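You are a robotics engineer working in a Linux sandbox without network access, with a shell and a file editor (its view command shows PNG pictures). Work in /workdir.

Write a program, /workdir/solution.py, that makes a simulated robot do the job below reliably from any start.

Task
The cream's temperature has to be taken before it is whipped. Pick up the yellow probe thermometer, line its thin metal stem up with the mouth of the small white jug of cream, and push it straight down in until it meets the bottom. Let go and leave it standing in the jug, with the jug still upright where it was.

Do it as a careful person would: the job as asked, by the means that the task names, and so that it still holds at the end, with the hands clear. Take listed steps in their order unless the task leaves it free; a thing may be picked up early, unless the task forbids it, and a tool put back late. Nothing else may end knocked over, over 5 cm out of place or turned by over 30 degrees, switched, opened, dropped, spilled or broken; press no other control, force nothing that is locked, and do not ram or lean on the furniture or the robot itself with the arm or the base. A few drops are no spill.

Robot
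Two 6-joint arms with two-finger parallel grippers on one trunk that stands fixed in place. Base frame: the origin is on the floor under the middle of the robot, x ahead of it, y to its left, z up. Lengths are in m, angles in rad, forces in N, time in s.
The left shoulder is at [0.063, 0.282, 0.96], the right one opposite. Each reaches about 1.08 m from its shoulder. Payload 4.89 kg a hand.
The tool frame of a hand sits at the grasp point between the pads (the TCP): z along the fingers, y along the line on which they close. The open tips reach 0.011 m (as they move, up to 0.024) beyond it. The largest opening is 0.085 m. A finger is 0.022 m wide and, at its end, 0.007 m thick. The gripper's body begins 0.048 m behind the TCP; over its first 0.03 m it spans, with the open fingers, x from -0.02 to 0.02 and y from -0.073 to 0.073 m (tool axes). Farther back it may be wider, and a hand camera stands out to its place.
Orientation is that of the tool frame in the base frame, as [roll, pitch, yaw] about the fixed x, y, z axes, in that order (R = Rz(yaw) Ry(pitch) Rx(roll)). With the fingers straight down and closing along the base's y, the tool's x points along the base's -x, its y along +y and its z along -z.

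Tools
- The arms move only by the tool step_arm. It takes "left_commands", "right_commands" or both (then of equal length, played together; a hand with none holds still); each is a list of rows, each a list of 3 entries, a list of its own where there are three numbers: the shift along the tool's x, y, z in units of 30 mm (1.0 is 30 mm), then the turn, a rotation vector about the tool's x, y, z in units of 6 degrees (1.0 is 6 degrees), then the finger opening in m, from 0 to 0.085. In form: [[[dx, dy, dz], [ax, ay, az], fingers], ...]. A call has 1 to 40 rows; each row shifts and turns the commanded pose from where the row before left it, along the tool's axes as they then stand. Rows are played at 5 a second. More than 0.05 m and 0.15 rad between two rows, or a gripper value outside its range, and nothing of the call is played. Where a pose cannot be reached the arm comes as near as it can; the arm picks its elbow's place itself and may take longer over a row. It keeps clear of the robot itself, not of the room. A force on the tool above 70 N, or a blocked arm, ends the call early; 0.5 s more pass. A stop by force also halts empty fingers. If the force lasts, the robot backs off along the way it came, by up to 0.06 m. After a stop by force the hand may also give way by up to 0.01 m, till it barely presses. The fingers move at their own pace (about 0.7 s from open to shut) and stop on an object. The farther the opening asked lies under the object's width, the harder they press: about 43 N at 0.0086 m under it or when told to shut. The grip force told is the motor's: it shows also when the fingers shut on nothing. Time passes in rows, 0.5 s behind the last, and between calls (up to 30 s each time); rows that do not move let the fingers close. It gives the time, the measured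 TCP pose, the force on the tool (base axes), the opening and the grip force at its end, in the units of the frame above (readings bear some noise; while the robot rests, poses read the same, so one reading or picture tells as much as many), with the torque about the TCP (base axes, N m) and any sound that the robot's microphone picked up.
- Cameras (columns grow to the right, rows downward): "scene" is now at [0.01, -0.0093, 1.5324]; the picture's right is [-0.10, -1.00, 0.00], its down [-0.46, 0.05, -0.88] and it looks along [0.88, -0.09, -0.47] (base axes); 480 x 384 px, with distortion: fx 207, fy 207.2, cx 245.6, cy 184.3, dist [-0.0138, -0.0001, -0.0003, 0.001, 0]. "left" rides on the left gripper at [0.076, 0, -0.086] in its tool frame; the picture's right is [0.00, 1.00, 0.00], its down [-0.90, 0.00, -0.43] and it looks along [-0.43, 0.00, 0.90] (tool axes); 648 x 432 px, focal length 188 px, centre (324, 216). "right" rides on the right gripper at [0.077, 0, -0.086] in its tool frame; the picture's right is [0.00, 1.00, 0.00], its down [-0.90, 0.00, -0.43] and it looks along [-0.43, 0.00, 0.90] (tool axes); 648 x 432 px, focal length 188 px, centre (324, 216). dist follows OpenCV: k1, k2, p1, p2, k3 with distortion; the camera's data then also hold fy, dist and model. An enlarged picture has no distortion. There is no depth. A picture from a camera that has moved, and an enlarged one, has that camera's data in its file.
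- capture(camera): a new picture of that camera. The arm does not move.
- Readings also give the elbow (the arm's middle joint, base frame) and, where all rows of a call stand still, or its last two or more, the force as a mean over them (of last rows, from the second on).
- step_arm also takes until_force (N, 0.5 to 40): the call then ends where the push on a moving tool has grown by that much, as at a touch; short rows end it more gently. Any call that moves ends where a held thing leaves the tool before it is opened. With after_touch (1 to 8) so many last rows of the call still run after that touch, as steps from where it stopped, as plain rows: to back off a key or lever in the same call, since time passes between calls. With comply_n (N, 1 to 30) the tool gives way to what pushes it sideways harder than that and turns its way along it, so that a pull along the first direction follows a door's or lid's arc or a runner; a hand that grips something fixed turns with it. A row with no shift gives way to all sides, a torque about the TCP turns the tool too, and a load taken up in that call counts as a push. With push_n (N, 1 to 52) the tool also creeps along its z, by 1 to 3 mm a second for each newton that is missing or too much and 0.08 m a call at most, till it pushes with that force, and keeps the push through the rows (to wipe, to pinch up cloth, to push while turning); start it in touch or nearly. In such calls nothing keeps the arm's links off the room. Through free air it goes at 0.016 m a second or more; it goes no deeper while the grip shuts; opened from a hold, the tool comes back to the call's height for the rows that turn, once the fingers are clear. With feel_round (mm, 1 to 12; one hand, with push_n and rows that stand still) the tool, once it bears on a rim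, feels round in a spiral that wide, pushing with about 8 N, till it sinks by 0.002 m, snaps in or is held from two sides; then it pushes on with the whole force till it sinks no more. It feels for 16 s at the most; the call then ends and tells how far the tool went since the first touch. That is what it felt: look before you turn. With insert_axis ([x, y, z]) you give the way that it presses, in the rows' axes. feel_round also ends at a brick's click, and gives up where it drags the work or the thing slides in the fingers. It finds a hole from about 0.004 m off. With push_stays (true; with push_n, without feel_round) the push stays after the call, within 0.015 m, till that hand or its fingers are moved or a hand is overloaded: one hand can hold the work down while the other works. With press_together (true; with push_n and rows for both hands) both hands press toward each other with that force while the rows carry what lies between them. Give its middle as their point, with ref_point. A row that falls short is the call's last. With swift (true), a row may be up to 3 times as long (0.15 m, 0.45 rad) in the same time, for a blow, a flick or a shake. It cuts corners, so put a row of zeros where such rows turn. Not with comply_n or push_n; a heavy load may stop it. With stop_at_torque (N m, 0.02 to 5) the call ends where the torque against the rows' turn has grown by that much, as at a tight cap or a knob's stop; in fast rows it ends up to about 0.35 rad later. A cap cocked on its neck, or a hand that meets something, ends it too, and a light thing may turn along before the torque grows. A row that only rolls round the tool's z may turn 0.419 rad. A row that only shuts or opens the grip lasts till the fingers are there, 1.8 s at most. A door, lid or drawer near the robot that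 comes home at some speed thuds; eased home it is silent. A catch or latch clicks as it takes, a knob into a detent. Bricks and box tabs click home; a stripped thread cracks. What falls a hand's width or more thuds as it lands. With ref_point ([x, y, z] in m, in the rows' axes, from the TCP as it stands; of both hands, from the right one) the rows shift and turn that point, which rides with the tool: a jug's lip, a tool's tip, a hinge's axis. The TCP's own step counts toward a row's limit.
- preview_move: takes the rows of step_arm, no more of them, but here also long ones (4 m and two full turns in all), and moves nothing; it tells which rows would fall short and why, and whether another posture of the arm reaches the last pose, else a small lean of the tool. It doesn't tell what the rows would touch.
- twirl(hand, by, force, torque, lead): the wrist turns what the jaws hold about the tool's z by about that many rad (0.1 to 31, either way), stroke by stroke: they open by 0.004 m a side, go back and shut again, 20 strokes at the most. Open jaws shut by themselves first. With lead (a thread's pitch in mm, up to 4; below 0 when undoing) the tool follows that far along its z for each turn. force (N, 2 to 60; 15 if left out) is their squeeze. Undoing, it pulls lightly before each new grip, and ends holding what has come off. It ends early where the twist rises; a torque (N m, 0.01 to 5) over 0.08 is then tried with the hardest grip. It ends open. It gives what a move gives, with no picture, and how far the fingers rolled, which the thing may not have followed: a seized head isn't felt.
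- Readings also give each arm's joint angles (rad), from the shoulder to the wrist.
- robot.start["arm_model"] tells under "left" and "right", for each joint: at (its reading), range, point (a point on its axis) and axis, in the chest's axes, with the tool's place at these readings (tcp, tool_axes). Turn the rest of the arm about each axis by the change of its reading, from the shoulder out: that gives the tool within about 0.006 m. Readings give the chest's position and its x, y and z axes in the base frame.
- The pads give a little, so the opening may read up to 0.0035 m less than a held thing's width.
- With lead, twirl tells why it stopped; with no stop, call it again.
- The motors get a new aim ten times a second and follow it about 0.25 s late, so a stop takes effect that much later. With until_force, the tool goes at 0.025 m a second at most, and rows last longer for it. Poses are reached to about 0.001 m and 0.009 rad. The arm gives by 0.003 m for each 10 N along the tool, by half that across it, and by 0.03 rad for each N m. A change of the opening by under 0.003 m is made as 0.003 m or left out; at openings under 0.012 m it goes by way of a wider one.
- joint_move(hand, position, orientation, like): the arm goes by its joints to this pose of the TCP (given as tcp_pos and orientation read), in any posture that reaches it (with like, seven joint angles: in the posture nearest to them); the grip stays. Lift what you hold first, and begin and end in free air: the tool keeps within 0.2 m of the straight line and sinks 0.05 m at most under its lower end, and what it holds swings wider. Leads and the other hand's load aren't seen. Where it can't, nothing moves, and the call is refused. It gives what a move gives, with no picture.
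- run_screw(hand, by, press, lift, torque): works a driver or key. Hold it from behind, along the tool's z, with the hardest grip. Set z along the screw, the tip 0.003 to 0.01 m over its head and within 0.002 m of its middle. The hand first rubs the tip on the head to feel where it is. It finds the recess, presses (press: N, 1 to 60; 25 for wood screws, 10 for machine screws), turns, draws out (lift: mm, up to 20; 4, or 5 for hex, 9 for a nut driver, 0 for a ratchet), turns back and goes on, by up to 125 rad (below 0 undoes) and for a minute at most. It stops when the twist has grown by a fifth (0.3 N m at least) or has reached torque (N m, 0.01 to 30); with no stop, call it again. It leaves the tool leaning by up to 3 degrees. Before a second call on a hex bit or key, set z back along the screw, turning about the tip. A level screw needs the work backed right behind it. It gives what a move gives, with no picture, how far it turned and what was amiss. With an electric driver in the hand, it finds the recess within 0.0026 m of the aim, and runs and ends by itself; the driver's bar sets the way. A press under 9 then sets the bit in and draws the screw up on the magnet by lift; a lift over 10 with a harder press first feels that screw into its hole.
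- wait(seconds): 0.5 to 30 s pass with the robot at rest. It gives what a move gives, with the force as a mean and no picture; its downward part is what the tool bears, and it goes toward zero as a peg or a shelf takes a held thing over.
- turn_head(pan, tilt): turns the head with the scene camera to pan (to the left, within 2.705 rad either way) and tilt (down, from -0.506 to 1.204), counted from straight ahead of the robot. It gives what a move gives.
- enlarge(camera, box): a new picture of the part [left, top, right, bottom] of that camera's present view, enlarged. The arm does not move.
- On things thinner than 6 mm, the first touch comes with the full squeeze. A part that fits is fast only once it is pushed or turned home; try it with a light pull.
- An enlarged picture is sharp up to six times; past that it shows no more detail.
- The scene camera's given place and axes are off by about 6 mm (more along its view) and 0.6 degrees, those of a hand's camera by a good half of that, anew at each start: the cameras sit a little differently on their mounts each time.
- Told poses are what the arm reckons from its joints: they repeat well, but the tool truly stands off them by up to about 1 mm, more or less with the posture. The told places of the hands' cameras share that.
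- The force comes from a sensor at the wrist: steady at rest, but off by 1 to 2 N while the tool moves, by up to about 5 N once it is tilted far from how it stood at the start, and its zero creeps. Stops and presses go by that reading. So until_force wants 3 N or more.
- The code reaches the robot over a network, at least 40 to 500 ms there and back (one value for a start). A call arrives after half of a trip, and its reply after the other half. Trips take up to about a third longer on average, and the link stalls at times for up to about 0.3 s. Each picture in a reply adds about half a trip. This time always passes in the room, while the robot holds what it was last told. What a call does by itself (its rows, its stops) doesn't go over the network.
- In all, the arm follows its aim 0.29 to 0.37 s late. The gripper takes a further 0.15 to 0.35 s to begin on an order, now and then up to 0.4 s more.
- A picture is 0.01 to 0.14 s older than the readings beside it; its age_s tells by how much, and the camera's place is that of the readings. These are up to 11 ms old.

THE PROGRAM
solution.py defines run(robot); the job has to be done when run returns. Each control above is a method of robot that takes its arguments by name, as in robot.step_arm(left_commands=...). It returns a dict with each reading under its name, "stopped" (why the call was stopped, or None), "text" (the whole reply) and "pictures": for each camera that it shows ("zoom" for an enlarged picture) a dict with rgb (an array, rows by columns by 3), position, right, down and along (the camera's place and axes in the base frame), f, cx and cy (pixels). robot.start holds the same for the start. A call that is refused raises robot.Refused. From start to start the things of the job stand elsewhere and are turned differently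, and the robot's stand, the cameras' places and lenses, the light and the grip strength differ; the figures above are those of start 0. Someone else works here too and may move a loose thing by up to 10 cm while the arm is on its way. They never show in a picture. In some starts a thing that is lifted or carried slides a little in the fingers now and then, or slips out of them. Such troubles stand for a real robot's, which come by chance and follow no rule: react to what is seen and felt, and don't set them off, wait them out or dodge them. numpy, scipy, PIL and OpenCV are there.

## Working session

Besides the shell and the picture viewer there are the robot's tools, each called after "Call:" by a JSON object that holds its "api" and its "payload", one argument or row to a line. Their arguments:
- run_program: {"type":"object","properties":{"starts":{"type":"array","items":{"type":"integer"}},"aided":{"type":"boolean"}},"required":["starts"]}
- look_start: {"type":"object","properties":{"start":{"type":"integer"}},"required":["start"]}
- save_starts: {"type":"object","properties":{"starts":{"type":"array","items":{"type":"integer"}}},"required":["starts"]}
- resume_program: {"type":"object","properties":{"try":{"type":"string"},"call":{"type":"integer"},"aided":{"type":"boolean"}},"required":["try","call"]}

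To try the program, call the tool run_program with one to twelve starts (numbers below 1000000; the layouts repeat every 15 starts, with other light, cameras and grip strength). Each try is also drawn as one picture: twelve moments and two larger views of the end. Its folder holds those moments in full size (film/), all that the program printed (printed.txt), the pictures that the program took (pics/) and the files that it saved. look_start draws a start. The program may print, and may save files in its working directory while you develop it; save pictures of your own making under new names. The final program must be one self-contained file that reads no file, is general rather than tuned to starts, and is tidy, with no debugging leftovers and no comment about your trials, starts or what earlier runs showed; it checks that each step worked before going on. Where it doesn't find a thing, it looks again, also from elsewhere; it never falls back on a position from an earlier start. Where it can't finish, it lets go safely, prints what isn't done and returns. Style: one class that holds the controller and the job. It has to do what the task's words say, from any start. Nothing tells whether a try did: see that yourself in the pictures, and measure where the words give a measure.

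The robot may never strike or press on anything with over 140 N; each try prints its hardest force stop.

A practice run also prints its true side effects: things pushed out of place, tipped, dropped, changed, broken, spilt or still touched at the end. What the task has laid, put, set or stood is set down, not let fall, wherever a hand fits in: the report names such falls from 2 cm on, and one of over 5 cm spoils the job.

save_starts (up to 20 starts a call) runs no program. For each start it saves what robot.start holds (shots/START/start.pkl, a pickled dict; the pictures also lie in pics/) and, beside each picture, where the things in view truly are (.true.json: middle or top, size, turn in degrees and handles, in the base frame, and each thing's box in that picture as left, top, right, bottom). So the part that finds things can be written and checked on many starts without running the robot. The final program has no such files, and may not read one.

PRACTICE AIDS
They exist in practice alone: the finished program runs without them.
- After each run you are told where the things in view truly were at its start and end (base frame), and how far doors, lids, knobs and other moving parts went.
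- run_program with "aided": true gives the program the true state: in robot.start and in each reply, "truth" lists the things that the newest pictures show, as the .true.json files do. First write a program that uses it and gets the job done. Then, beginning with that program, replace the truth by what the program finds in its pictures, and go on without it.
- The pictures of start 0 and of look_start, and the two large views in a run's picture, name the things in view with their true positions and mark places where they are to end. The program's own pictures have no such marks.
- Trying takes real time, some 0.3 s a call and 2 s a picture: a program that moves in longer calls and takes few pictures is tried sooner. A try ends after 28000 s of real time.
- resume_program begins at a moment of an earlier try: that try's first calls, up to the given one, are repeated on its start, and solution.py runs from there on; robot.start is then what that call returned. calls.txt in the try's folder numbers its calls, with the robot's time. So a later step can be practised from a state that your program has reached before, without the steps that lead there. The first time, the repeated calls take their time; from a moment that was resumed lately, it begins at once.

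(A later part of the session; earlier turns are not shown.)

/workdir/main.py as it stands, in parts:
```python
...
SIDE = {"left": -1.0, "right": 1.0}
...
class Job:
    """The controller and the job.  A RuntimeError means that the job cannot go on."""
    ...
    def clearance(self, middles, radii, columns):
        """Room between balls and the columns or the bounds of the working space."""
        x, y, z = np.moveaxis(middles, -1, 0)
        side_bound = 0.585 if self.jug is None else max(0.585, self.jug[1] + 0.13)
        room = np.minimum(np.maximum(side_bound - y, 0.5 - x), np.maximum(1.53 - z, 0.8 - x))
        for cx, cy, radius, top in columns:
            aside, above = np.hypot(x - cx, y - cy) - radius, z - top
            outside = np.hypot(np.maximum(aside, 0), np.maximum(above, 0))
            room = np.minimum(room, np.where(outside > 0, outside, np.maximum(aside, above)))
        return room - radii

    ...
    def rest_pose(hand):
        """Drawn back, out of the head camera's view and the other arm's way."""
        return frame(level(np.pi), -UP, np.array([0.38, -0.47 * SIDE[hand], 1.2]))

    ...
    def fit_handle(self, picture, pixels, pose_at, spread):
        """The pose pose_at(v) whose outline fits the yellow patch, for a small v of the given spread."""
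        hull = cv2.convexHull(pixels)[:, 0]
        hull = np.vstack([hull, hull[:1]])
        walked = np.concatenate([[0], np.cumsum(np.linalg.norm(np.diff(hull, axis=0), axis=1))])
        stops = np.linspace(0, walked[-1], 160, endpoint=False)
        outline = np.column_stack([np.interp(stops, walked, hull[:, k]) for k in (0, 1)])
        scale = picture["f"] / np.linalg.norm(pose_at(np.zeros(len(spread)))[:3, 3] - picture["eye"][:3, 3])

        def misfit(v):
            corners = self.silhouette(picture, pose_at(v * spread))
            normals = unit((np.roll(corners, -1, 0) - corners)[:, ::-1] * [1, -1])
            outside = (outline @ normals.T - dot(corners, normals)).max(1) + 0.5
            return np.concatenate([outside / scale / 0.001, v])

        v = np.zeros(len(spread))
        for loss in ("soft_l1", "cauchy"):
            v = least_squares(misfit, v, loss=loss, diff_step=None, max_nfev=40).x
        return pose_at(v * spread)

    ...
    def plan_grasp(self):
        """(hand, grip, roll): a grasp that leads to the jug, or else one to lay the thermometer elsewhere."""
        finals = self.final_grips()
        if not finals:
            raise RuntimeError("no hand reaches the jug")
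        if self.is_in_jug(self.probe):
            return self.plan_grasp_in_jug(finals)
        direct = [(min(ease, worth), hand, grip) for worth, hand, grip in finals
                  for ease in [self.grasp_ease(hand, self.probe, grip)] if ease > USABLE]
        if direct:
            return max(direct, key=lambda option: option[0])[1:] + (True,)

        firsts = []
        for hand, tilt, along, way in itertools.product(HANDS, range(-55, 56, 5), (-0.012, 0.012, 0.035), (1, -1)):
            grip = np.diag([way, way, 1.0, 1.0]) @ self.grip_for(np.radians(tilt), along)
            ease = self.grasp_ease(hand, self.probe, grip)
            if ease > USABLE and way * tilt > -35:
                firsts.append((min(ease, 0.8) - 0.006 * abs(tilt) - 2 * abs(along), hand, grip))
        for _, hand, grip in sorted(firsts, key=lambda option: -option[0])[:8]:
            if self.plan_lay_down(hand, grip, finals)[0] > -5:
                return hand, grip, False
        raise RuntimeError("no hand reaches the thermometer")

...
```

```bash
cd /workdir && python3 - <<'EOF'
import re
s=open('main.py').read()
s=s.replace('''        room = np.minimum(np.maximum(side_bound - y, 0.5 - x), np.maximum(1.53 - z, 0.8 - x))''','''        room = np.minimum(np.maximum(side_bound - y, 0.1 - x), np.maximum(1.53 - z, 0.8 - x))''')
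s=s.replace("np.array([0.38, -0.47 * SIDE[hand], 1.2])","np.array([0.38, -0.43 * SIDE[hand], 1.2])")
s=s.replace("loss=loss, diff_step=None, max_nfev=40","loss=loss, max_nfev=40")
s=s.replace('"""(hand, grip, roll): a grasp that leads to the jug, or else one to lay the thermometer elsewhere."""','"""(hand, grip, whether it leads to the jug); if it doesn\'t, it serves to lay the thermometer elsewhere."""')
open('main.py','w').write(s)
EOF
cat plan_test.py; cat pr.sh; cat mont.py; ls runs; cat shots/0/pics/*scene*.true.json | head -80
```

```text
import pickle,json,glob,time,sys,numpy as np
import main as S
from main import *
np.set_printoptions(precision=3,suppress=True,linewidth=200)
TH=[(.811,-.224,-122),(.902,.005,175),(.761,-.113,-125),(.755,-.072,-86),(.857,.043,108),(.945,-.091,-63),(.935,-.229,-57),(.79,.155,-115),(.788,.184,132),(.857,-.195,-40),(.772,-.211,-14),(.837,-.09,-144),(.851,-.276,158),(.864,-.105,-14),(.84,-.276,17)]
JG=[(.7,.273),(.801,.14),(.704,.249),(.865,.125),(.799,.291),(.741,-.009),(.786,.258),(.966,.21),(.958,.396),(.773,.039),(.867,.072),(1.013,.143),(.86,.163),(1.04,.272),(1.091,.298)]
DR=[(1.05,.027),(1.092,-.164),(.908,-.15),(1.1,-.105),(.99,.07),(1.1,-.18),(1.09,-.03),(1.05,.018),(1.03,-.05),(1.05,-.143),(1.045,-.232),(1.043,-.17),(1.043,-.29),(1.052,.002),(1.098,-.067)]
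BW=[(.843,-.493),(.893,-.493),(.793,-.543),(.893,-.543),(.793,-.493),(.893,-.443),(.893,-.493),(.843,-.443),(.893,-.443),(.843,-.443),(.843,-.493),(.843,-.443),(.843,-.493),(.843,-.493),(.893,-.493)]
class R: pass
def job(i):
    r=R();r.start=pickle.load(open(f'shots/{i}/start.pkl','rb'));j=Job(r)
    j.jug=np.array([*JG[i],.98]);j.dredger=np.array([*DR[i],.965]);j.bowl=np.array([*BW[i],1.037])
    x,y,h=TH[i];h=np.radians(h);j.probe=j.lying(x-.065*np.cos(h),y-.065*np.sin(h),h);return j
def desc(g):
    t=np.linalg.inv(g);return 'tilt %.0f along %.3f way %d'%(np.degrees(np.arcsin(t[0,2])),t[0,3],np.sign(t[0,0]))
if __name__=='__main__':
  for i in range(15):
    j=job(i);t=time.time()
    try:
        h,g,d=j.plan_grasp();s=f'{h} {desc(g)} ease {j.grasp_ease(h,j.probe,g):.2f}'
        if not d:
            m,p=j.plan_lay_down(h,g,j.final_grips());j.probe=p;s+=f' RELAY {m:.2f} at {p[:2,3]} {np.degrees(np.arctan2(p[1,0],p[0,0])):.0f} -> '
            h,g,d=j.plan_grasp();s+=f'{h} {desc(g)} {d}'
        m,hd,tw=j.plan_push(h,g);s+=f' push {m:.2f} {np.degrees(hd):.0f} {np.degrees(tw-hd):.0f}'
    except RuntimeError as e: s=str(e)
    print(i,s,round(time.time()-t,1))
sed -E "s/'size': \[[^]]*\], //g; s/'name': //g; s/, 'handles.*//; s/stopped in row ([0-9]+).*as the tool got/STOP\1/; s/\{'jug of cream', 'centre': /JUG/; s/\{'probe thermometer', 'centre': /TH/" $1/printed.txt | grep -v ^zoom | cut -c1-200
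import sys,cv2,numpy as np
def mont(files,out,cols=2,W=648,H=432):
    ims=[]
    for f in files:
        im=cv2.imread(f) if isinstance(f,str) else f
        s=min(W/im.shape[1],H/im.shape[0]);im=cv2.resize(im,None,fx=s,fy=s,interpolation=cv2.INTER_AREA if s<1 else cv2.INTER_CUBIC)
        c=np.zeros((H,W,3),np.uint8);c[:im.shape[0],:im.shape[1]]=im[:H,:W]
        if isinstance(f,str): cv2.putText(c,'/'.join(f.split('/')[-3:]).replace('/pics',''),(4,14),0,0.45,(0,255,0),1)
        ims.append(c)
    while len(ims)%cols: ims.append(np.zeros_like(ims[0]))
    cv2.imwrite(out,np.vstack([np.hstack(ims[i:i+cols]) for i in range(0,len(ims),cols)]))
if __name__=='__main__':
    cols=int(sys.argv[2]);W=min(648,1600//cols)
    mont(sys.argv[3:],sys.argv[1],cols,W,W*2//3)
002_start0
003_start0
004_start0
005_start0
006_start0
007_start0
008_start0
009_start0
010_start0
011_start0
012_start0
013_start0
014_start0
015_start0
016_start0
016_start1
016_start10
016_start11
016_start2
016_start3
016_start4
016_start5
016_start6
016_start7
016_start8
016_start9
017_start12
017_start13
017_start14
018_start0
{"time_s": 0.0, "things": [{"name": "probe thermometer", "centre": [0.811, -0.224, 0.882], "size": [0.26, 0.024, 0.024], "yaw": -122.0, "tilt": 0, "foot_top_z": [0.87, 0.894], "box": [248, 213, 298, 229]}, {"name": "cream jug", "top": [0.7, 0.273, 0.874], "size": [0.054, 0.054], "yaw": -122.0}, {"name": "cream whipper whisk", "centre": [0.801, -0.478, 1.192], "moves": "turns", "axis": [0.77, -0.28, 0.57], "pivot": [0.869, -0.503, 1.243], "now": 0.0, "shut_open": [0.0, 360.0], "box": [327, 156, 341, 177]}, {"name": "jug of cream", "centre": [0.712, 0.292, 0.925], "size": [0.136, 0.09, 0.11], "yaw": -122.0, "tilt": 0, "foot_top_z": [0.87, 0.98], "handles": [[0.744, 0.343, 0.93]], "box":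 [146, 221, 174, 255]}, {"name": "whipper bowl", "centre": [0.843, -0.493, 0.969], "size": [0.23, 0.23, 0.135], "yaw": -90.0, "tilt": 0, "foot_top_z": [0.902, 1.037], "box": [303, 178, 353, 218]}]}
```

```bash
cd /workdir && cat > dbg.py <<'EOF'


# ======== DEBUG (development only)
import functools, time as _time
np.set_printoptions(precision=4, suppress=True, linewidth=200)
_depth=[0]
def _fmt(v):
    if isinstance(v,np.ndarray):
        if v.shape==(4,4):
            return 'P[%.4f %.4f %.4f|x %.3f %.3f %.3f|z %.2f %.2f %.2f]'%(*v[:3,3],*v[:3,0],*v[:3,2])
        if v.size<8: return str(v)
        return 'arr%s'%(v.shape,)
    if isinstance(v,dict): return 'pic'
    if isinstance(v,(tuple,list)): return '('+', '.join(_fmt(x) for x in v[:6])+')'
    if isinstance(v,(float,np.floating)): return '%.4f'%v
    if callable(v): return 'fn'
    return str(v)
def _truth(rep):
    t=rep.get('truth') if isinstance(rep,dict) else None
    if not t: return ''
    t=t['things'] if isinstance(t,dict) else t
    out=[]
    for th in t:
        if th['name']=='probe thermometer':
            out.append('TH %s yaw %s tilt %s ft %s'%(th['centre'],th.get('yaw'),th.get('tilt'),th.get('foot_top_z')))
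        if th['name']=='cream jug':
            out.append('JUG %s'%(th['top'],))
    return ' ; '.join(out)
class _Robot:
    def __init__(s,r): s._r=r; s.n=0; s.start=r.start; s.Refused=r.Refused
    def __getattr__(s,name):
        f=getattr(s._r,name)
        def g(**k):
            s.n+=1
            rep=f(**k)
            pad='  '*_depth[0]
            if name=='step_arm':
                h='left' if 'left_commands' in k else 'right'
                print(pad+'#%d t=%.1f %s %d rows -> %s F%s op %.4f %s'%(s.n,rep['time'],h,len(k[h+'_commands']),np.array(rep[h+'_tcp_pos']),np.round(rep[h+'_contact_force'],1),rep[h+'_opening'],('STOP '+str(rep['stopped'])[:90]) if rep['stopped'] else ''), *[l[:120] for l in rep['text'].split('\n') if 'sound' in l.lower() or 'short' in l.lower()])
            else:
                print(pad+'#%d %s %s %s'%(s.n,name,k,_truth(rep)))
            return rep
        return g
def _wrap(name):
    f=getattr(Job,name)
    @functools.wraps(f)
    def g(self,*a,**k):
        big=name in _BIG
        if big: print('  '*_depth[0]+'> '+name,_fmt(a)); _depth[0]+=1
        t=_time.process_time()
        try: r=f(self,*a,**k)
        finally:
            if big: _depth[0]-=1
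        dt=_time.process_time()-t
        print('  '*_depth[0]+'< '+name,'' if big else _fmt([x for x in a if not isinstance(x,dict)][:2]) if name in _ARGS else '','=',_fmt(r),('(%.1fs)'%dt if dt>0.7 else ''),('grip '+_fmt(self.grip)) if name in('check_grip','learn_grip') else '')
        return r
    setattr(Job,name,g)
_BIG=[n for n in 'survey measure_jug measure_probe pick_up lay_down line_up push_in rest_on_rim lift_out set_down'.split() if hasattr(Job,n)]
_ARGS=['find_rim','travel']
for _n in _BIG+[n for n in 'find_rim find_lying find_leaning stem_sign seen_grip check_grip learn_grip feel_counter plan_grasp travel plan_lean'.split() if hasattr(Job,n)]: _wrap(_n)
def run(robot):
    Job(_Robot(robot)).run()
EOF
cat > mk.sh <<'EOF'
cat main.py dbg.py > solution.py
EOF
sh mk.sh; python3 -c "import solution"; python3 plan_test.py
```

```text
0 right tilt 5 along -0.013 way 1 ease 0.78 push 0.54 240 180 0.3
1 right tilt -30 along 0.021 way -1 ease 0.55 RELAY 0.77 at [ 0.798 -0.1  ] -90 -> right tilt 12 along -0.015 way 1 True push 0.87 218 180 1.4
2 right tilt 5 along -0.013 way 1 ease 0.79 push 0.54 240 180 0.3
3 left tilt 12 along 0.009 way 1 ease 0.61 push 0.54 158 180 0.3
4 left tilt -20 along -0.006 way 1 ease 0.65 RELAY 1.00 at [ 0.798 -0.   ] 60 -> left tilt 20 along -0.018 way 1 True push 1.05 172 180 1.2
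5 left tilt 30 along 0.026 way 1 ease 0.40 RELAY 0.99 at [0.898 0.15 ] -60 -> left tilt 20 along -0.018 way 1 True push 1.05 120 180 1.2
6 right tilt 30 along -0.021 way 1 ease 1.00 push 1.01 232 255 0.3
7 left tilt -15 along 0.039 way 1 ease 0.78 RELAY 1.01 at [0.768 0.15 ] -75 -> left tilt 20 along -0.018 way 1 True push 1.02 150 165 1.0
8 left tilt 12 along 0.009 way 1 ease 0.49 push 0.43 232 180 0.2
9 right tilt 20 along 0.006 way 1 ease 0.79 push 0.88 225 180 0.3
10 left tilt 20 along -0.018 way 1 ease 1.00 push 1.05 128 180 0.3
11 right tilt -5 along 0.036 way 1 ease 0.79 RELAY 1.01 at [ 0.808 -0.   ] -105 -> left tilt 30 along -0.021 way 1 True push 1.01 142 105 1.2
12 right tilt -30 along 0.044 way 1 ease 0.47 RELAY 0.71 at [ 0.808 -0.05 ] -105 -> left tilt 20 along 0.006 way 1 True push 0.88 150 180 1.2
13 left tilt 20 along -0.018 way 1 ease 0.50 push 0.96 165 105 0.2
14 right tilt 0 along -0.012 way 1 ease 0.81 RELAY 0.87 at [ 0.818 -0.1  ] -45 -> left tilt 20 along -0.018 way 1 True push 0.92 172 90 1.1
```

Call:
{"api": "run_program", "payload": {
  "starts": [0,10,4],
  "aided": true
}}

```text
start 0: the program ran to its end; ended at 117 s after 70 calls; force stops 0; side effects: none; picture: runs/019_start0/film.png
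truly, at the start (base frame, m): probe thermometer middle [0.811, -0.224, 0.882], turned -122.0 degrees; cream jug top [0.7, 0.273, 0.874], turned -122.0 degrees; cream whipper whisk middle [0.801, -0.478, 1.192], turned to 0.0 degrees (shut 0.0, open 360.0); jug of cream middle [0.712, 0.292, 0.925], turned -122.0 degrees; whipper bowl middle [0.843, -0.493, 0.969], turned -90.0 degrees
truly, at the end (base frame, m): probe thermometer middle [0.675, 0.269, 0.982], turned -31.0 degrees; cream jug top [0.712, 0.253, 0.874], turned -114.0 degrees; cream whipper whisk middle [0.801, -0.478, 1.192], turned to 0.0 degrees (shut 0.0, open 360.0)
truly, parts that move: cream whipper whisk turns from 0 (shut) to 360 (open) degrees: 0 at the start, 0 to 0 on the way, 0 at the end; cream whipper head turns from 0 (shut) to 55 (open) degrees: 55 at the start, 55 to 55 on the way, 55 at the end
86 0.0007 0.0257|x 0.879 0.000 0.476|z 0.48 0.00 -0.88]  
  < check_grip  = True  grip P[0.0087 0.0000 0.0262|x 0.871 0.000 0.490|z 0.49 0.00 -0.87]
  < find_rim ((0.0430, 0.1100), [0.7049 0.277  0.98  ]) = ([0.701  0.2705 0.9857], 0.6876)  
  #57 t=93.7 right 3 rows -> [0.7006 0.2572 1.0887] F[ 1.  -1.1  5.2] op 0.0241 
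  #58 t=94.6 right 1 rows -> [0.701  0.2574 1.0887] F[ 0.4 -2.4  5.1] op 0.0241 
< push_in  = True  
> rest_on_rim (4.5815)
  #59 t=95.6 right 1 rows -> [0.6982 0.2582 1.0885] F[ 0.  -1.6  4.4] op 0.0241 
  #60 t=100.9 right 23 rows -> [0.6208 0.2851 1.055 ] F[ 2.9 -1.3  2.9] op 0.0241 
  #61 t=103.1 right 3 rows -> [0.6204 0.2854 1.0547] F[ 2.1 -1.5 -0.4] op 0.0281 
  #62 t=104.6 right 3 rows -> [0.6205 0.2854 1.0548] F[ 2.  -1.5 -0.7] op 0.0340 
  #63 t=106.5 right 3 rows -> [0.6205 0.2854 1.0548] F[ 1.4 -1.5 -1.2] op 0.0551 
  #64 t=108.8 right 7 rows -> [0.593  0.2329 1.0894] F[ 1.5 -0.8 -1.4] op 0.0551 
< rest_on_rim  = True  
> survey ()
  #65 t=116.1 right 31 rows -> [ 0.3785 -0.43    1.1985] F[ 1.2 -0.6 -0.8] op 0.0851 
  < travel (right, P[0.3800 -0.4300 1.2000|x -1.000 0.000 0.000|z -0.00 -0.00 -1.00]) = True  
  #66 capture {'camera': 'scene'} TH [0.675, 0.269, 0.982] yaw -31.0 tilt 78 ft [0.866, 1.098] ; JUG [0.712, 0.253, 0.874]
  #67 enlarge {'camera': 'scene', 'box': [108, 142, 219, 231]} TH [0.675, 0.269, 0.982] yaw -31.0 tilt 78 ft [0.866, 1.098] ; JUG [0.712, 0.253, 0.874]
  #68 enlarge {'camera': 'scene', 'box': [179, 142, 289, 230]} TH [0.675, 0.269, 0.982] yaw -31.0 tilt 78 ft [0.866, 1.098] ; JUG [0.712, 0.253, 0.874]
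  #69 enlarge {'camera': 'scene', 'box': [253, 142, 363, 230]} TH [0.675, 0.269, 0.982] yaw -31.0 tilt 78 ft [0.866, 1.098] ; JUG [0.712, 0.253, 0.874]
  #70 enlarge {'camera': 'scene', 'box': [308, 142, 419, 231]} TH [0.675, 0.269, 0.982] yaw -31.0 tilt 78 ft [0.866, 1.098] ; JUG [0.712, 0.253, 0.874]
  < find_rim ((0.0430, 0.1100), [0.93 0.1  0.98]) = ([0.7217 0.2546 0.98  ], 0.6193)  
  < find_rim ((0.0340, 0.0950), [0.95  0.05  0.965]) = ([1.067  0.0304 0.965 ], 0.9393)  
  < find_rim ((0.1150, 0.1670), [ 0.9   -0.45   1.037]) = ([ 0.8596 -0.4962  1.037 ], 0.5888)  
  < find_lying  = (P[0.8454 0.3794 0.8820|x 0.523 0.852 0.000|z 0.00 0.00 1.00], 0.6970)  
  < find_leaning  = (P[0.6449 0.2912 1.0386|x 0.473 -0.270 -0.839|z -0.79 0.29 -0.54], 0.8550)  
< survey  = pic (1.8s) 
Not done: the thermometer was not left standing in the jug as asked (the thermometer stands in the jug, but the jug has moved).

start 10: the program ran to its end; ended at 476 s after 199 calls; force stops 0; side effects: none; picture: runs/019_start10/film.png
truly, at the start (base frame, m): probe thermometer middle [0.772, -0.211, 0.882], turned -14.0 degrees; cream jug top [0.867, 0.072, 0.874], turned 152.0 degrees; cream whipper whisk middle [0.801, -0.478, 1.192], turned to 0.0 degrees (shut 0.0, open 360.0); whipper bowl middle [0.843, -0.493, 0.969], turned -90.0 degrees; jug of cream middle [0.887, 0.061, 0.925], turned 152.0 degrees; cream whipper middle [0.895, -0.512, 0.987], turned -110.0 degrees; cream whipper head middle [0.972, -0.54, 1.239], turned to 55.0 degrees (shut 0.0, open 55.0)
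truly, at the end (base frame, m): probe thermometer middle [0.825, -0.165, 0.882], turned 10.0 degrees; cream jug top [0.867, 0.072, 0.874], turned 152.0 degrees; cream whipper whisk middle [0.801, -0.478, 1.192], turned to 0.0 degrees (shut 0.0, open 360.0)
truly, parts that move: cream whipper whisk turns from 0 (shut) to 360 (open) degrees: 0 at the start, 0 to 0 on the way, 0 at the end; cream whipper head turns from 0 (shut) to 55 (open) degrees: 55 at the start, 55 to 55 on the way, 55 at the end
[0.867, 0.072, 0.874]
  < find_lying  = (P[0.7613 -0.1807 0.8820|x 0.983 0.185 0.000|z 0.00 0.00 1.00], 0.9401)  
  < find_leaning  = (P[0.9429 0.0720 1.0386|x -0.545 -0.000 -0.839|z 0.84 0.02 -0.54], 0.0000)  
  < stem_sign  = 1.0486  
< measure_probe  = None  
< plan_grasp  = (left, P[0.0104 -0.0000 0.0243|x 0.866 -0.000 0.500|z 0.50 -0.00 -0.87], True)  
> pick_up (left, P[0.0104 -0.0000 0.0243|x 0.866 -0.000 0.500|z 0.50 -0.00 -0.87])
  #188 t=444.4 right 21 rows -> [ 0.3808 -0.4323  1.1975] F[-0.5  0.4  1.3] op 0.0851 
  < travel (right, P[0.3800 -0.4300 1.2000|x -1.000 0.000 0.000|z -0.00 -0.00 -1.00]) = True  
  #189 t=453.1 left 38 rows -> [ 0.7064 -0.1908  0.9592] F[ 1.   0.  -0.1] op 0.0552 
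  < travel (left, P[0.7061 -0.1911 0.9585|x 0.851 0.160 0.500|z 0.49 0.09 -0.87]) = True  
  #190 enlarge {'camera': 'left', 'box': [32, 21, 615, 410]} TH [0.825, -0.167, 0.882] yaw 11.0 tilt 90 ft [0.87, 0.894] ; JUG [0.867, 0.072, 0.874]
  < find_lying  = (P[0.7551 -0.1789 0.8820|x 0.983 0.182 0.000|z 0.00 0.00 1.00], 0.9233)  
  < find_leaning  = (P[0.9429 0.0714 1.0386|x -0.545 0.004 -0.839|z 0.83 0.14 -0.54], 0.0000)  
  < stem_sign  = 0.9809  
  #191 t=454.5 left 1 rows -> [ 0.7047 -0.1887  0.9499] F[ 1.  -0.4 -0.2] op 0.0552 
  #192 t=457.5 left 10 rows -> [ 0.7326 -0.183   0.9014] F[0.7 0.  0.1] op 0.0552 
  #193 t=459.8 left 10 rows -> [ 0.7334 -0.1829  0.8912] F[ 0.6 -0.2  0.7] op 0.0552 STOP stopped in row 8 (left hand): the force on the tool changed by as much as was asked; the c
  #194 t=461.0 left 2 rows -> [ 0.7344 -0.1821  0.8969] F[ 0.9 -0.2 -0.6] op 0.0552 
  < feel_counter  = True  
  #195 t=463.0 left 3 rows -> [ 0.7343 -0.182   0.8973] F[ 0.7 -0.4 -0.4] op 0.0240 
  #196 enlarge {'camera': 'left', 'box': [32, 21, 615, 410]} TH [0.825, -0.165, 0.882] yaw 10.0 tilt 90 ft [0.87, 0.894] ; JUG [0.867, 0.072, 0.874]
  < seen_grip  = P[0.0049 -0.0003 0.0407|x 0.999 -0.000 0.054|z 0.05 0.00 -1.00]  
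  < learn_grip  = False  grip P[0.0104 0.0000 0.0238|x 0.862 0.000 0.506|z 0.51 0.00 -0.86]
  #197 t=465.3 left 3 rows -> [ 0.7342 -0.1819  0.8967] F[ 0.7 -0.3 -0.6] op 0.0552 
  #198 t=466.9 left 4 rows -> [ 0.6993 -0.1892  0.9572] F[ 0.5  0.1 -0.2] op 0.0552 
< pick_up  = False (0.8s) 
#199 t=475.4 left 37 rows -> [0.381  0.4295 1.2027] F[ 0.  -0.2 -0.1] op 0.0851 
< travel (left, P[0.3800 0.4300 1.2000|x -1.000 0.000 0.000|z -0.00 -0.00 -1.00]) = True  
Not done: the thermometer was not left standing in the jug as asked (too many attempts failed).

start 4: the program ran to its end; ended at 59 s after 30 calls; force stops 0; side effects: none; picture: runs/019_start4/film.png
truly, at the start (base frame, m): probe thermometer middle [0.857, 0.043, 0.882], turned 108.0 degrees; cream jug top [0.799, 0.291, 0.874], turned 28.0 degrees; jug of cream middle [0.779, 0.28, 0.925], turned 28.0 degrees
truly, at the end (base frame, m): probe thermometer middle [0.913, 0.045, 0.882], turned 111.0 degrees; cream jug top [0.799, 0.291, 0.874], turned 28.0 degrees; cream whipper whisk middle [0.751, -0.478, 1.192], turned to 0.0 degrees (shut 0.0, open 360.0)
truly, parts that move: cream whipper whisk turns from 0 (shut) to 360 (open) degrees: 0 at the start, 0 to 0 on the way, 0 at the end
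0.2 -0.5  0.1] op 0.0000 
  #20 t=34.5 left 3 rows -> [ 0.88   -0.0268  0.898 ] F[-0.3 -0.6  0.2] op 0.0553 
  #21 t=35.9 left 4 rows -> [ 0.8736 -0.0046  0.9637] F[-0.6 -0.9  0.1] op 0.0553 
< pick_up  = False  
> survey ()
  #22 t=42.8 left 29 rows -> [0.3805 0.4293 1.2035] F[ 0.3 -0.5 -0.3] op 0.0852 
  < travel (left, P[0.3800 0.4300 1.2000|x -1.000 0.000 0.000|z -0.00 -0.00 -1.00]) = True  
  #23 capture {'camera': 'scene'} TH [0.913, 0.045, 0.882] yaw 111.0 tilt 0 ft [0.87, 0.894] ; JUG [0.799, 0.291, 0.874]
  #24 enlarge {'camera': 'scene', 'box': [111, 145, 219, 231]} TH [0.913, 0.045, 0.882] yaw 111.0 tilt 0 ft [0.87, 0.894] ; JUG [0.799, 0.291, 0.874]
  #25 enlarge {'camera': 'scene', 'box': [180, 145, 287, 231]} TH [0.913, 0.045, 0.882] yaw 111.0 tilt 0 ft [0.87, 0.894] ; JUG [0.799, 0.291, 0.874]
  #26 enlarge {'camera': 'scene', 'box': [252, 145, 359, 231]} TH [0.913, 0.045, 0.882] yaw 111.0 tilt 0 ft [0.87, 0.894] ; JUG [0.799, 0.291, 0.874]
  #27 enlarge {'camera': 'scene', 'box': [305, 145, 413, 231]} TH [0.913, 0.045, 0.882] yaw 111.0 tilt 0 ft [0.87, 0.894] ; JUG [0.799, 0.291, 0.874]
  < find_rim ((0.0430, 0.1100), [0.93 0.1  0.98]) = ([0.7987 0.2934 0.98  ], 0.8906)  
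  < find_rim ((0.0340, 0.0950), [0.95  0.05  0.965]) = ([0.9945 0.0684 0.965 ], 0.9263)  
  < find_rim ((0.1150, 0.1670), [ 0.9   -0.45   1.037]) = ([ 0.7816 -0.4913  1.037 ], 0.6669)  
  < find_lying  = (P[0.9322 -0.0147 0.8820|x -0.340 0.940 0.000|z 0.00 0.00 1.00], 0.6071)  
  < find_leaning  = (P[0.7880 0.2142 1.0386|x 0.079 0.539 -0.839|z 0.85 -0.47 -0.22], 0.0000)  
  < stem_sign  = 0.9759  
< survey  = pic (2.1s) 
> measure_probe ()
  #28 t=51.5 right 28 rows -> [ 0.8996 -0.0296  1.0236] F[-0.1 -0.1 -0.9] op 0.0852 
  < travel (right, P[0.9001 -0.0296 1.0232|x -0.785 -0.365 -0.500|z 0.45 0.21 -0.87]) = True  
  #29 enlarge {'camera': 'right', 'box': [32, 0, 615, 388]} TH [0.913, 0.045, 0.882] yaw 111.0 tilt 0 ft [0.87, 0.894] ; JUG [0.799, 0.291, 0.874]
  < find_lying  = (P[0.9197 -0.0136 0.8820|x -0.368 0.930 0.000|z 0.00 0.00 1.00], 0.7531)  
  < find_leaning  = (P[0.8714 0.3405 1.0386|x -0.382 -0.389 -0.839|z -0.87 -0.17 0.47], 0.0000)  
  < stem_sign  = 0.9179  
< measure_probe  = None  
#30 t=58.7 right 27 rows -> [ 0.3819 -0.4321  1.1983] F[-0.5  0.4 -0.4] op 0.0852 
< travel (right, P[0.3800 -0.4300 1.2000|x -1.000 0.000 0.000|z -0.00 -0.00 -1.00]) = True  
Not done: the thermometer was not left standing in the jug as asked (no hand reaches the thermometer).
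```

```bash
cd /workdir && cut -c1-230 runs/019_start0/printed.txt
```

```text
#1 turn_head {'pan': 0.0, 'tilt': 0.58} TH [0.811, -0.224, 0.882] yaw -122.0 tilt 0 ft [0.87, 0.894] ; JUG [0.7, 0.273, 0.874]
#2 t=3.1 left 6 rows -> [0.3798 0.4298 1.2001] F[-0.2 -0.5 -0.1] op 0.0851 
#3 t=6.1 right 11 rows -> [ 0.3803 -0.4302  1.1999] F[ 0.9 -0.1 -0.5] op 0.0851 
> survey ()
  #4 capture {'camera': 'scene'} TH [0.811, -0.224, 0.882] yaw -122.0 tilt 0 ft [0.87, 0.894] ; JUG [0.7, 0.273, 0.874]
  #5 enlarge {'camera': 'scene', 'box': [109, 142, 219, 230]} TH [0.811, -0.224, 0.882] yaw -122.0 tilt 0 ft [0.87, 0.894] ; JUG [0.7, 0.273, 0.874]
  #6 enlarge {'camera': 'scene', 'box': [179, 142, 290, 230]} TH [0.811, -0.224, 0.882] yaw -122.0 tilt 0 ft [0.87, 0.894] ; JUG [0.7, 0.273, 0.874]
  #7 enlarge {'camera': 'scene', 'box': [254, 142, 364, 230]} TH [0.811, -0.224, 0.882] yaw -122.0 tilt 0 ft [0.87, 0.894] ; JUG [0.7, 0.273, 0.874]
  #8 enlarge {'camera': 'scene', 'box': [308, 141, 420, 231]} TH [0.811, -0.224, 0.882] yaw -122.0 tilt 0 ft [0.87, 0.894] ; JUG [0.7, 0.273, 0.874]
  < find_rim ((0.0430, 0.1100), [0.93 0.1  0.98]) = ([0.7029 0.2777 0.98  ], 0.8389)  
  < find_rim ((0.0340, 0.0950), [0.95  0.05  0.965]) = ([1.0656 0.0338 0.965 ], 0.9428) (0.8s) 
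  < find_rim ((0.1150, 0.1670), [ 0.9   -0.45   1.037]) = ([ 0.8577 -0.492   1.037 ], 0.6051)  
  < find_lying  = (P[0.8591 -0.1651 0.8820|x 0.523 0.852 0.000|z 0.00 0.00 1.00], 0.6217)  
  < find_leaning  = (P[0.6910 0.1996 1.0386|x 0.088 0.538 -0.839|z 0.32 0.78 0.54], 0.0000)  
  < stem_sign  = -0.6192  
< survey  = pic (1.8s) 
> measure_jug (pic)
  #9 t=13.4 left 19 rows -> [0.7423 0.2696 1.1195] F[-0.3  0.5  0.1] op 0.0851 
  < travel (left, P[0.7420 0.2691 1.1200|x -0.976 0.216 -0.000|z 0.00 -0.00 -1.00]) = True  
  #10 enlarge {'camera': 'left', 'box': [79, 0, 513, 289]} TH [0.811, -0.224, 0.882] yaw -122.0 tilt 0 ft [0.87, 0.894] ; JUG [0.7, 0.273, 0.874]
  < find_rim ((0.0430, 0.1100), [0.7029 0.2777 0.98  ]) = ([0.704  0.2754 0.98  ], 0.9318)  
  < find_rim ((0.0340, 0.0950), [0.95  0.05  0.965]) = ([1.0674 0.0307 0.965 ], 0.9432) (0.7s) 
  < find_rim ((0.1150, 0.1670), [ 0.9   -0.45   1.037]) = ([ 0.8594 -0.496   1.037 ], 0.6055)  
< measure_jug  = None (1.4s) 
> measure_probe ()
  #11 t=19.1 left 17 rows -> [0.3799 0.4307 1.1995] F[ 0.  -0.2  0.3] op 0.0851 
  < travel (left, P[0.3800 0.4300 1.2000|x -1.000 0.000 0.000|z -0.00 -0.00 -1.00]) = True  
  #12 t=24.7 right 23 rows -> [ 0.8604 -0.1634  1.0275] F[ 0.5 -0.3  0.1] op 0.0851 
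  < travel (right, P[0.8614 -0.1643 1.0276|x -0.920 -0.294 -0.259|z 0.25 0.08 -0.97]) = True  
  #13 enlarge {'camera': 'right', 'box': [32, 0, 615, 388]} TH [0.811, -0.224, 0.882] yaw -122.0 tilt 0 ft [0.87, 0.894] ; JUG [0.7, 0.273, 0.874]
  < find_lying  = (P[0.8461 -0.1704 0.8820|x 0.522 0.853 0.000|z 0.00 0.00 1.00], 0.9431)  
  < find_leaning  = (P[0.7756 0.2969 1.0386|x -0.520 -0.161 -0.839|z 0.85 -0.18 -0.49], 0.0000)  
  < stem_sign  = -1.3602  
< measure_probe  = None (0.8s) 
< plan_grasp  = (right, P[0.0120 -0.0000 0.0155|x 0.996 -0.000 0.087|z 0.09 -0.00 -1.00], True)  
> pick_up (right, P[0.0120 -0.0000 0.0155|x 0.996 -0.000 0.087|z 0.09 -0.00 -1.00])
  #14 t=28.6 right 11 rows -> [ 0.856  -0.1543  0.9663] F[0.1 0.2 0.4] op 0.0551 
  < travel (right, P[0.8562 -0.1539 0.9661|x -0.520 -0.850 0.087|z -0.05 -0.07 -1.00]) = True  
  #15 enlarge {'camera': 'right', 'box': [32, 21, 615, 410]} TH [0.811, -0.224, 0.882] yaw -122.0 tilt 0 ft [0.87, 0.894] ; JUG [0.7, 0.273, 0.874]
  < find_lying  = (P[0.8472 -0.1688 0.8820|x 0.519 0.855 0.000|z 0.00 0.00 1.00], 0.9841)  
  < find_leaning  = (P[0.7638 0.2327 1.0386|x -0.443 0.317 -0.839|z 0.62 -0.57 -0.54], 0.0000)  
  < stem_sign  = -1.2837  
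  #16 t=29.9 right 1 rows -> [ 0.8577 -0.153   0.956 ] F[-0.3  0.8  0.1] op 0.0551 
  #17 t=32.9 right 10 rows -> [ 0.8538 -0.1572  0.8998] F[0.6 0.1 0.5] op 0.0551 
  #18 t=35.1 right 10 rows -> [ 0.8539 -0.1574  0.8913] F[0.6 0.4 1.2] op 0.0551 STOP stopped in row 8 (right hand): the force on the tool changed by as much as was asked; the 
  #19 t=36.2 right 2 rows -> [ 0.8539 -0.1572  0.8966] F[ 0.2  0.2 -0.3] op 0.0551 
  < feel_counter  = True  
  #20 t=38.6 right 3 rows -> [ 0.8539 -0.1573  0.8967] F[ 0.8  0.  -0.4] op 0.0000 
  #21 t=40.5 right 3 rows -> [ 0.8539 -0.1573  0.8967] F[ 0.7  0.1 -0.1] op 0.0551 
  #22 t=42.1 right 4 rows -> [ 0.8571 -0.1521  0.9669] F[ 0.5  0.1 -1. ] op 0.0551 
< pick_up  = False  
> survey ()
  #23 t=48.2 right 25 rows -> [ 0.3797 -0.4277  1.2004] F[ 0.1 -0.2 -0.5] op 0.0851 
  < travel (right, P[0.3800 -0.4300 1.2000|x -1.000 0.000 0.000|z -0.00 -0.00 -1.00]) = True  
  #24 capture {'camera': 'scene'} TH [0.732, -0.28, 0.882] yaw -121.0 tilt 0 ft [0.87, 0.894] ; JUG [0.7, 0.273, 0.874]
  #25 enlarge {'camera': 'scene', 'box': [108, 142, 219, 231]} TH [0.732, -0.28, 0.882] yaw -121.0 tilt 0 ft [0.87, 0.894] ; JUG [0.7, 0.273, 0.874]
  #26 enlarge {'camera': 'scene', 'box': [179, 142, 289, 230]} TH [0.732, -0.28, 0.882] yaw -121.0 tilt 0 ft [0.87, 0.894] ; JUG [0.7, 0.273, 0.874]
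  #27 enlarge {'camera': 'scene', 'box': [253, 142, 363, 230]} TH [0.732, -0.28, 0.882] yaw -121.0 tilt 0 ft [0.87, 0.894] ; JUG [0.7, 0.273, 0.874]
  #28 enlarge {'camera': 'scene', 'box': [308, 142, 419, 231]} TH [0.732, -0.28, 0.882] yaw -121.0 tilt 0 ft [0.87, 0.894] ; JUG [0.7, 0.273, 0.874]
  < find_rim ((0.0430, 0.1100), [0.93 0.1  0.98]) = ([0.704  0.2756 0.98  ], 0.8015)  
  < find_rim ((0.0340, 0.0950), [0.95  0.05  0.965]) = ([1.0673 0.0306 0.965 ], 0.9432)  
  < find_rim ((0.1150, 0.1670), [ 0.9   -0.45   1.037]) = ([ 0.8596 -0.4962  1.037 ], 0.5851)  
  < find_lying  = (P[0.7797 -0.2243 0.8820|x 0.513 0.859 0.000|z 0.00 0.00 1.00], 0.6164)  
  < find_leaning  = (P[0.6976 0.1970 1.0386|x 0.051 0.542 -0.839|z 0.50 0.71 0.49], 0.0000)  
  < stem_sign  = -0.9913  
< survey  = pic (2.1s) 
> measure_probe ()
  #29 t=55.9 right 21 rows -> [ 0.7971 -0.1887  1.0194] F[-0.3 -0.1  0. ] op 0.0851 
  < travel (right, P[0.7995 -0.1896 1.0220|x -0.497 -0.868 -0.000|z 0.00 0.00 -1.00]) = True  
  #30 enlarge {'camera': 'right', 'box': [43, 0, 525, 320]} TH [0.732, -0.28, 0.882] yaw -121.0 tilt 0 ft [0.87, 0.894] ; JUG [0.7, 0.273, 0.874]
  < find_lying  = (P[0.7671 -0.2260 0.8820|x 0.514 0.858 0.000|z 0.00 0.00 1.00], 0.9594)  
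  < find_leaning  = (P[0.7772 0.2732 1.0386|x -0.544 0.017 -0.839|z 0.74 0.48 -0.47], 0.0000)  
  < stem_sign  = -1.4837  
< measure_probe  = None  
< plan_grasp  = (right, P[0.0113 -0.0000 0.0210|x 0.940 -0.000 0.342|z 0.34 -0.00 -0.94], True)  
> pick_up (right, P[0.0113 -0.0000 0.0210|x 0.940 -0.000 0.342|z 0.34 -0.00 -0.94])
  #31 t=58.4 right 5 rows -> [ 0.7893 -0.1902  0.964 ] F[-0.6  0.8 -0.1] op 0.0551 
  < travel (right, P[0.7885 -0.1903 0.9636|x -0.483 -0.806 0.342|z -0.18 -0.29 -0.94]) = True  
  #32 enlarge {'camera': 'right', 'box': [32, 21, 615, 410]} TH [0.732, -0.28, 0.882] yaw -121.0 tilt 0 ft [0.87, 0.894] ; JUG [0.7, 0.273, 0.874]
  < find_lying  = (P[0.7677 -0.2247 0.8820|x 0.514 0.858 0.000|z 0.00 0.00 1.00], 0.9696)  
  < find_leaning  = (P[0.7772 0.2756 1.0386|x -0.545 -0.000 -0.839|z 0.70 0.56 -0.45], 0.0000)  
  < stem_sign  = -1.2289  
  #33 t=59.7 right 1 rows -> [ 0.7874 -0.1922  0.9544] F[-0.1  0.8 -0.4] op 0.0551 
  #34 t=62.6 right 10 rows -> [ 0.7781 -0.2084  0.902 ] F[-0.2  0.9  0.1] op 0.0551 
  #35 t=64.8 right 11 rows -> [ 0.7773 -0.2085  0.8929] F[-0.4  1.1  0.6] op 0.0551 STOP stopped in row 8 (right hand): the force on the tool changed by as much as was asked; the 
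  #36 t=65.9 right 2 rows -> [ 0.7763 -0.2096  0.8981] F[-0.4  0.6 -0.7] op 0.0551 
  < feel_counter  = True  
  #37 t=67.9 right 3 rows -> [ 0.7763 -0.2096  0.8981] F[ 0.  1. -1.] op 0.0241 
  #38 enlarge {'camera': 'right', 'box': [32, 21, 615, 410]} TH [0.733, -0.281, 0.882] yaw -121.0 tilt 0 ft [0.87, 0.894] ; JUG [0.7, 0.273, 0.874]
  < seen_grip  = P[0.0102 -0.0023 0.0169|x 0.961 -0.000 0.277|z 0.28 0.00 -0.96]  
  < learn_grip  = True  grip P[0.0089 0.0000 0.0204|x 0.938 -0.000 0.347|z 0.35 0.00 -0.94]
  #39 t=70.0 right 6 rows -> [ 0.7766 -0.2096  0.9681] F[-0.2  0.4 -1.9] op 0.0241 
  #40 enlarge {'camera': 'right', 'box': [32, 21, 615, 410]} TH [0.733, -0.281, 0.952] yaw -121.0 tilt 0 ft [0.94, 0.964] ; JUG [0.7, 0.273, 0.874]
  < seen_grip  = P[0.0086 -0.0001 0.0224|x 0.927 0.000 0.375|z 0.37 0.00 -0.93]  
  < check_grip  = True  grip P[0.0086 0.0000 0.0224|x 0.927 0.000 0.375|z 0.37 0.00 -0.93]
< pick_up  = True  
> line_up ()
  #41 enlarge {'camera': 'scene', 'box': [122, 169, 221, 248]} TH [0.733, -0.281, 0.952] yaw -121.0 tilt 0 ft [0.94, 0.964] ; JUG [0.7, 0.273, 0.874]
  < find_rim ((0.0430, 0.1100), [0.704  0.2756 0.98  ]) = ([0.7043 0.2756 0.98  ], 0.8801)  
  #42 t=76.0 right 23 rows -> [0.7013 0.2587 1.2212] F[ 2.  -2.  -1.5] op 0.0241 
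  < travel (right, P[0.6994 0.2586 1.2214|x -0.097 -0.362 -0.927|z 0.24 0.90 -0.37]) = True  
  #43 enlarge {'camera': 'right', 'box': [32, 21, 615, 410]} TH [0.704, 0.272, 1.136] yaw -114.0 tilt 88 ft [1.006, 1.267] ; JUG [0.7, 0.273, 0.874]
  < seen_grip  = P[0.0085 0.0009 0.0253|x 0.885 0.000 0.465|z 0.47 -0.00 -0.89]  
  < check_grip  = True  grip P[0.0085 0.0000 0.0253|x 0.885 0.000 0.465|z 0.47 -0.00 -0.89]
  #44 enlarge {'camera': 'scene', 'box': [122, 169, 221, 248]} TH [0.704, 0.272, 1.136] yaw -114.0 tilt 88 ft [1.006, 1.267] ; JUG [0.7, 0.273, 0.874]
  < find_rim ((0.0430, 0.1100), [0.704  0.2756 0.98  ]) = ([0.704  0.2756 0.98  ], 0.8279)  
  #45 t=78.5 right 5 rows -> [0.694  0.2599 1.2246] F[ 1.1 -1.4 -1.8] op 0.0241 
  < travel (right, P[0.6947 0.2596 1.2243|x -0.233 -0.403 -0.885|z 0.44 0.77 -0.47]) = True  
  #46 enlarge {'camera': 'right', 'box': [32, 21, 615, 410]} TH [0.696, 0.265, 1.139] yaw -124.0 tilt 83 ft [1.008, 1.269] ; JUG [0.7, 0.273, 0.874]
  < seen_grip  = P[0.0088 0.0003 0.0222|x 0.914 0.000 0.406|z 0.41 -0.00 -0.91]  
  < check_grip  = True  grip P[0.0088 0.0000 0.0222|x 0.914 0.000 0.406|z 0.41 -0.00 -0.91]
  #47 enlarge {'camera': 'scene', 'box': [122, 169, 221, 248]} TH [0.696, 0.265, 1.139] yaw -124.0 tilt 83 ft [1.008, 1.269] ; JUG [0.7, 0.273, 0.874]
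  < find_rim ((0.0430, 0.1100), [0.704  0.2756 0.98  ]) = ([0.7043 0.2756 0.98  ], 0.8376)  
  #48 t=80.9 right 5 rows -> [0.7006 0.2586 1.2222] F[ 1.3 -1.2 -1.5] op 0.0241 
  < travel (right, P[0.6996 0.2595 1.2220|x -0.105 -0.392 -0.914|z 0.24 0.88 -0.41]) = True  
  #49 enlarge {'camera': 'right', 'box': [32, 21, 615, 410]} TH [0.703, 0.269, 1.137] yaw -108.0 tilt 87 ft [1.006, 1.267] ; JUG [0.7, 0.273, 0.874]
  < seen_grip  = P[0.0087 0.0010 0.0262|x 0.871 0.000 0.490|z 0.49 0.00 -0.87]  
  < check_grip  = True  grip P[0.0087 0.0000 0.0262|x 0.871 0.000 0.490|z 0.49 0.00 -0.87]
  #50 enlarge {'camera': 'scene', 'box': [122, 169, 221, 248]} TH [0.703, 0.269, 1.137] yaw -108.0 tilt 87 ft [1.006, 1.267] ; JUG [0.7, 0.273, 0.874]
  < find_rim ((0.0430, 0.1100), [0.704  0.2756 0.98  ]) = ([0.7043 0.2756 0.98  ], 0.8384)  
  #51 t=83.3 right 5 rows -> [0.7015 0.2576 1.2248] F[ 0.7 -1.7 -1.8] op 0.0241 
  < travel (right, P[0.7015 0.2572 1.2254|x -0.064 -0.486 -0.871|z 0.11 0.86 -0.49]) = True  
  #52 enlarge {'camera': 'right', 'box': [32, 21, 615, 410]} TH [0.702, 0.261, 1.139] yaw -97.0 tilt 81 ft [1.008, 1.269] ; JUG [0.7, 0.273, 0.874]
  < seen_grip  = P[0.0087 0.0007 0.0251|x 0.879 0.000 0.477|z 0.48 0.00 -0.88]  
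  < check_grip  = True  grip P[0.0087 0.0000 0.0262|x 0.871 0.000 0.490|z 0.49 0.00 -0.87]
  #53 enlarge {'camera': 'scene', 'box': [122, 169, 221, 248]} TH [0.702, 0.261, 1.139] yaw -97.0 tilt 81 ft [1.008, 1.269] ; JUG [0.7, 0.273, 0.874]
  < find_rim ((0.0430, 0.1100), [0.704  0.2756 0.98  ]) = ([0.704 0.276 0.98 ], 0.8151)  
< line_up  = 4.5815 (1.6s) 
> push_in ()
  #54 t=89.3 right 16 rows -> [0.7015 0.2574 1.1042] F[ 0.7 -1.3 -1.1] op 0.0241 
  #55 t=92.1 right 14 rows -> [0.7012 0.2577 1.0889] F[ 1.1 -0.8 -0.6] op 0.0241 STOP stopped in row 11 (right hand): the force on the tool changed by as much as was asked; the
  #56 enlarge {'camera': 'right', 'box': [32, 21, 615, 410]} TH [0.702, 0.26, 1.003] yaw -96.0 tilt 81 ft [0.872, 1.133] ; JUG [0.7, 0.273, 0.874]
  < seen_grip  = P[0.0086 0.0007 0.0257|x 0.879 0.000 0.476|z 0.48 0.00 -0.88]  
  < check_grip  = True  grip P[0.0087 0.0000 0.0262|x 0.871 0.000 0.490|z 0.49 0.00 -0.87]
  < find_rim ((0.0430, 0.1100), [0.7049 0.277  0.98  ]) = ([0.701  0.2705 0.9857], 0.6876)  
  #57 t=93.7 right 3 rows -> [0.7006 0.2572 1.0887] F[ 1.  -1.1  5.2] op 0.0241 
  #58 t=94.6 right 1 rows -> [0.701  0.2574 1.0887] F[ 0.4 -2.4  5.1] op 0.0241 
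< push_in  = True  
> rest_on_rim (4.5815)
  #59 t=95.6 right 1 rows -> [0.6982 0.2582 1.0885] F[ 0.  -1.6  4.4] op 0.0241 
  #60 t=100.9 right 23 rows -> [0.6208 0.2851 1.055 ] F[ 2.9 -1.3  2.9] op 0.0241 
  #61 t=103.1 right 3 rows -> [0.6204 0.2854 1.0547] F[ 2.1 -1.5 -0.4] op 0.0281 
  #62 t=104.6 right 3 rows -> [0.6205 0.2854 1.0548] F[ 2.  -1.5 -0.7] op 0.0340 
  #63 t=106.5 right 3 rows -> [0.6205 0.2854 1.0548] F[ 1.4 -1.5 -1.2] op 0.0551 
  #64 t=108.8 right 7 rows -> [0.593  0.2329 1.0894] F[ 1.5 -0.8 -1.4] op 0.0551 
< rest_on_rim  = True  
> survey ()
  #65 t=116.1 right 31 rows -> [ 0.3785 -0.43    1.1985] F[ 1.2 -0.6 -0.8] op 0.0851 
  < travel (right, P[0.3800 -0.4300 1.2000|x -1.000 0.000 0.000|z -0.00 -0.00 -1.00]) = True  
  #66 capture {'camera': 'scene'} TH [0.675, 0.269, 0.982] yaw -31.0 tilt 78 ft [0.866, 1.098] ; JUG [0.712, 0.253, 0.874]
  #67 enlarge {'camera': 'scene', 'box': [108, 142, 219, 231]} TH [0.675, 0.269, 0.982] yaw -31.0 tilt 78 ft [0.866, 1.098] ; JUG [0.712, 0.253, 0.874]
  #68 enlarge {'camera': 'scene', 'box': [179, 142, 289, 230]} TH [0.675, 0.269, 0.982] yaw -31.0 tilt 78 ft [0.866, 1.098] ; JUG [0.712, 0.253, 0.874]
  #69 enlarge {'camera': 'scene', 'box': [253, 142, 363, 230]} TH [0.675, 0.269, 0.982] yaw -31.0 tilt 78 ft [0.866, 1.098] ; JUG [0.712, 0.253, 0.874]
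  #70 enlarge {'camera': 'scene', 'box': [308, 142, 419, 231]} TH [0.675, 0.269, 0.982] yaw -31.0 tilt 78 ft [0.866, 1.098] ; JUG [0.712, 0.253, 0.874]
  < find_rim ((0.0430, 0.1100), [0.93 0.1  0.98]) = ([0.7217 0.2546 0.98  ], 0.6193)  
  < find_rim ((0.0340, 0.0950), [0.95  0.05  0.965]) = ([1.067  0.0304 0.965 ], 0.9393)  
  < find_rim ((0.1150, 0.1670), [ 0.9   -0.45   1.037]) = ([ 0.8596 -0.4962  1.037 ], 0.5888)  
  < find_lying  = (P[0.8454 0.3794 0.8820|x 0.523 0.852 0.000|z 0.00 0.00 1.00], 0.6970)  
  < find_leaning  = (P[0.6449 0.2912 1.0386|x 0.473 -0.270 -0.839|z -0.79 0.29 -0.54], 0.8550)  
< survey  = pic (1.8s) 
Not done: the thermometer was not left standing in the jug as asked (the thermometer stands in the jug, but the jug has moved).
```

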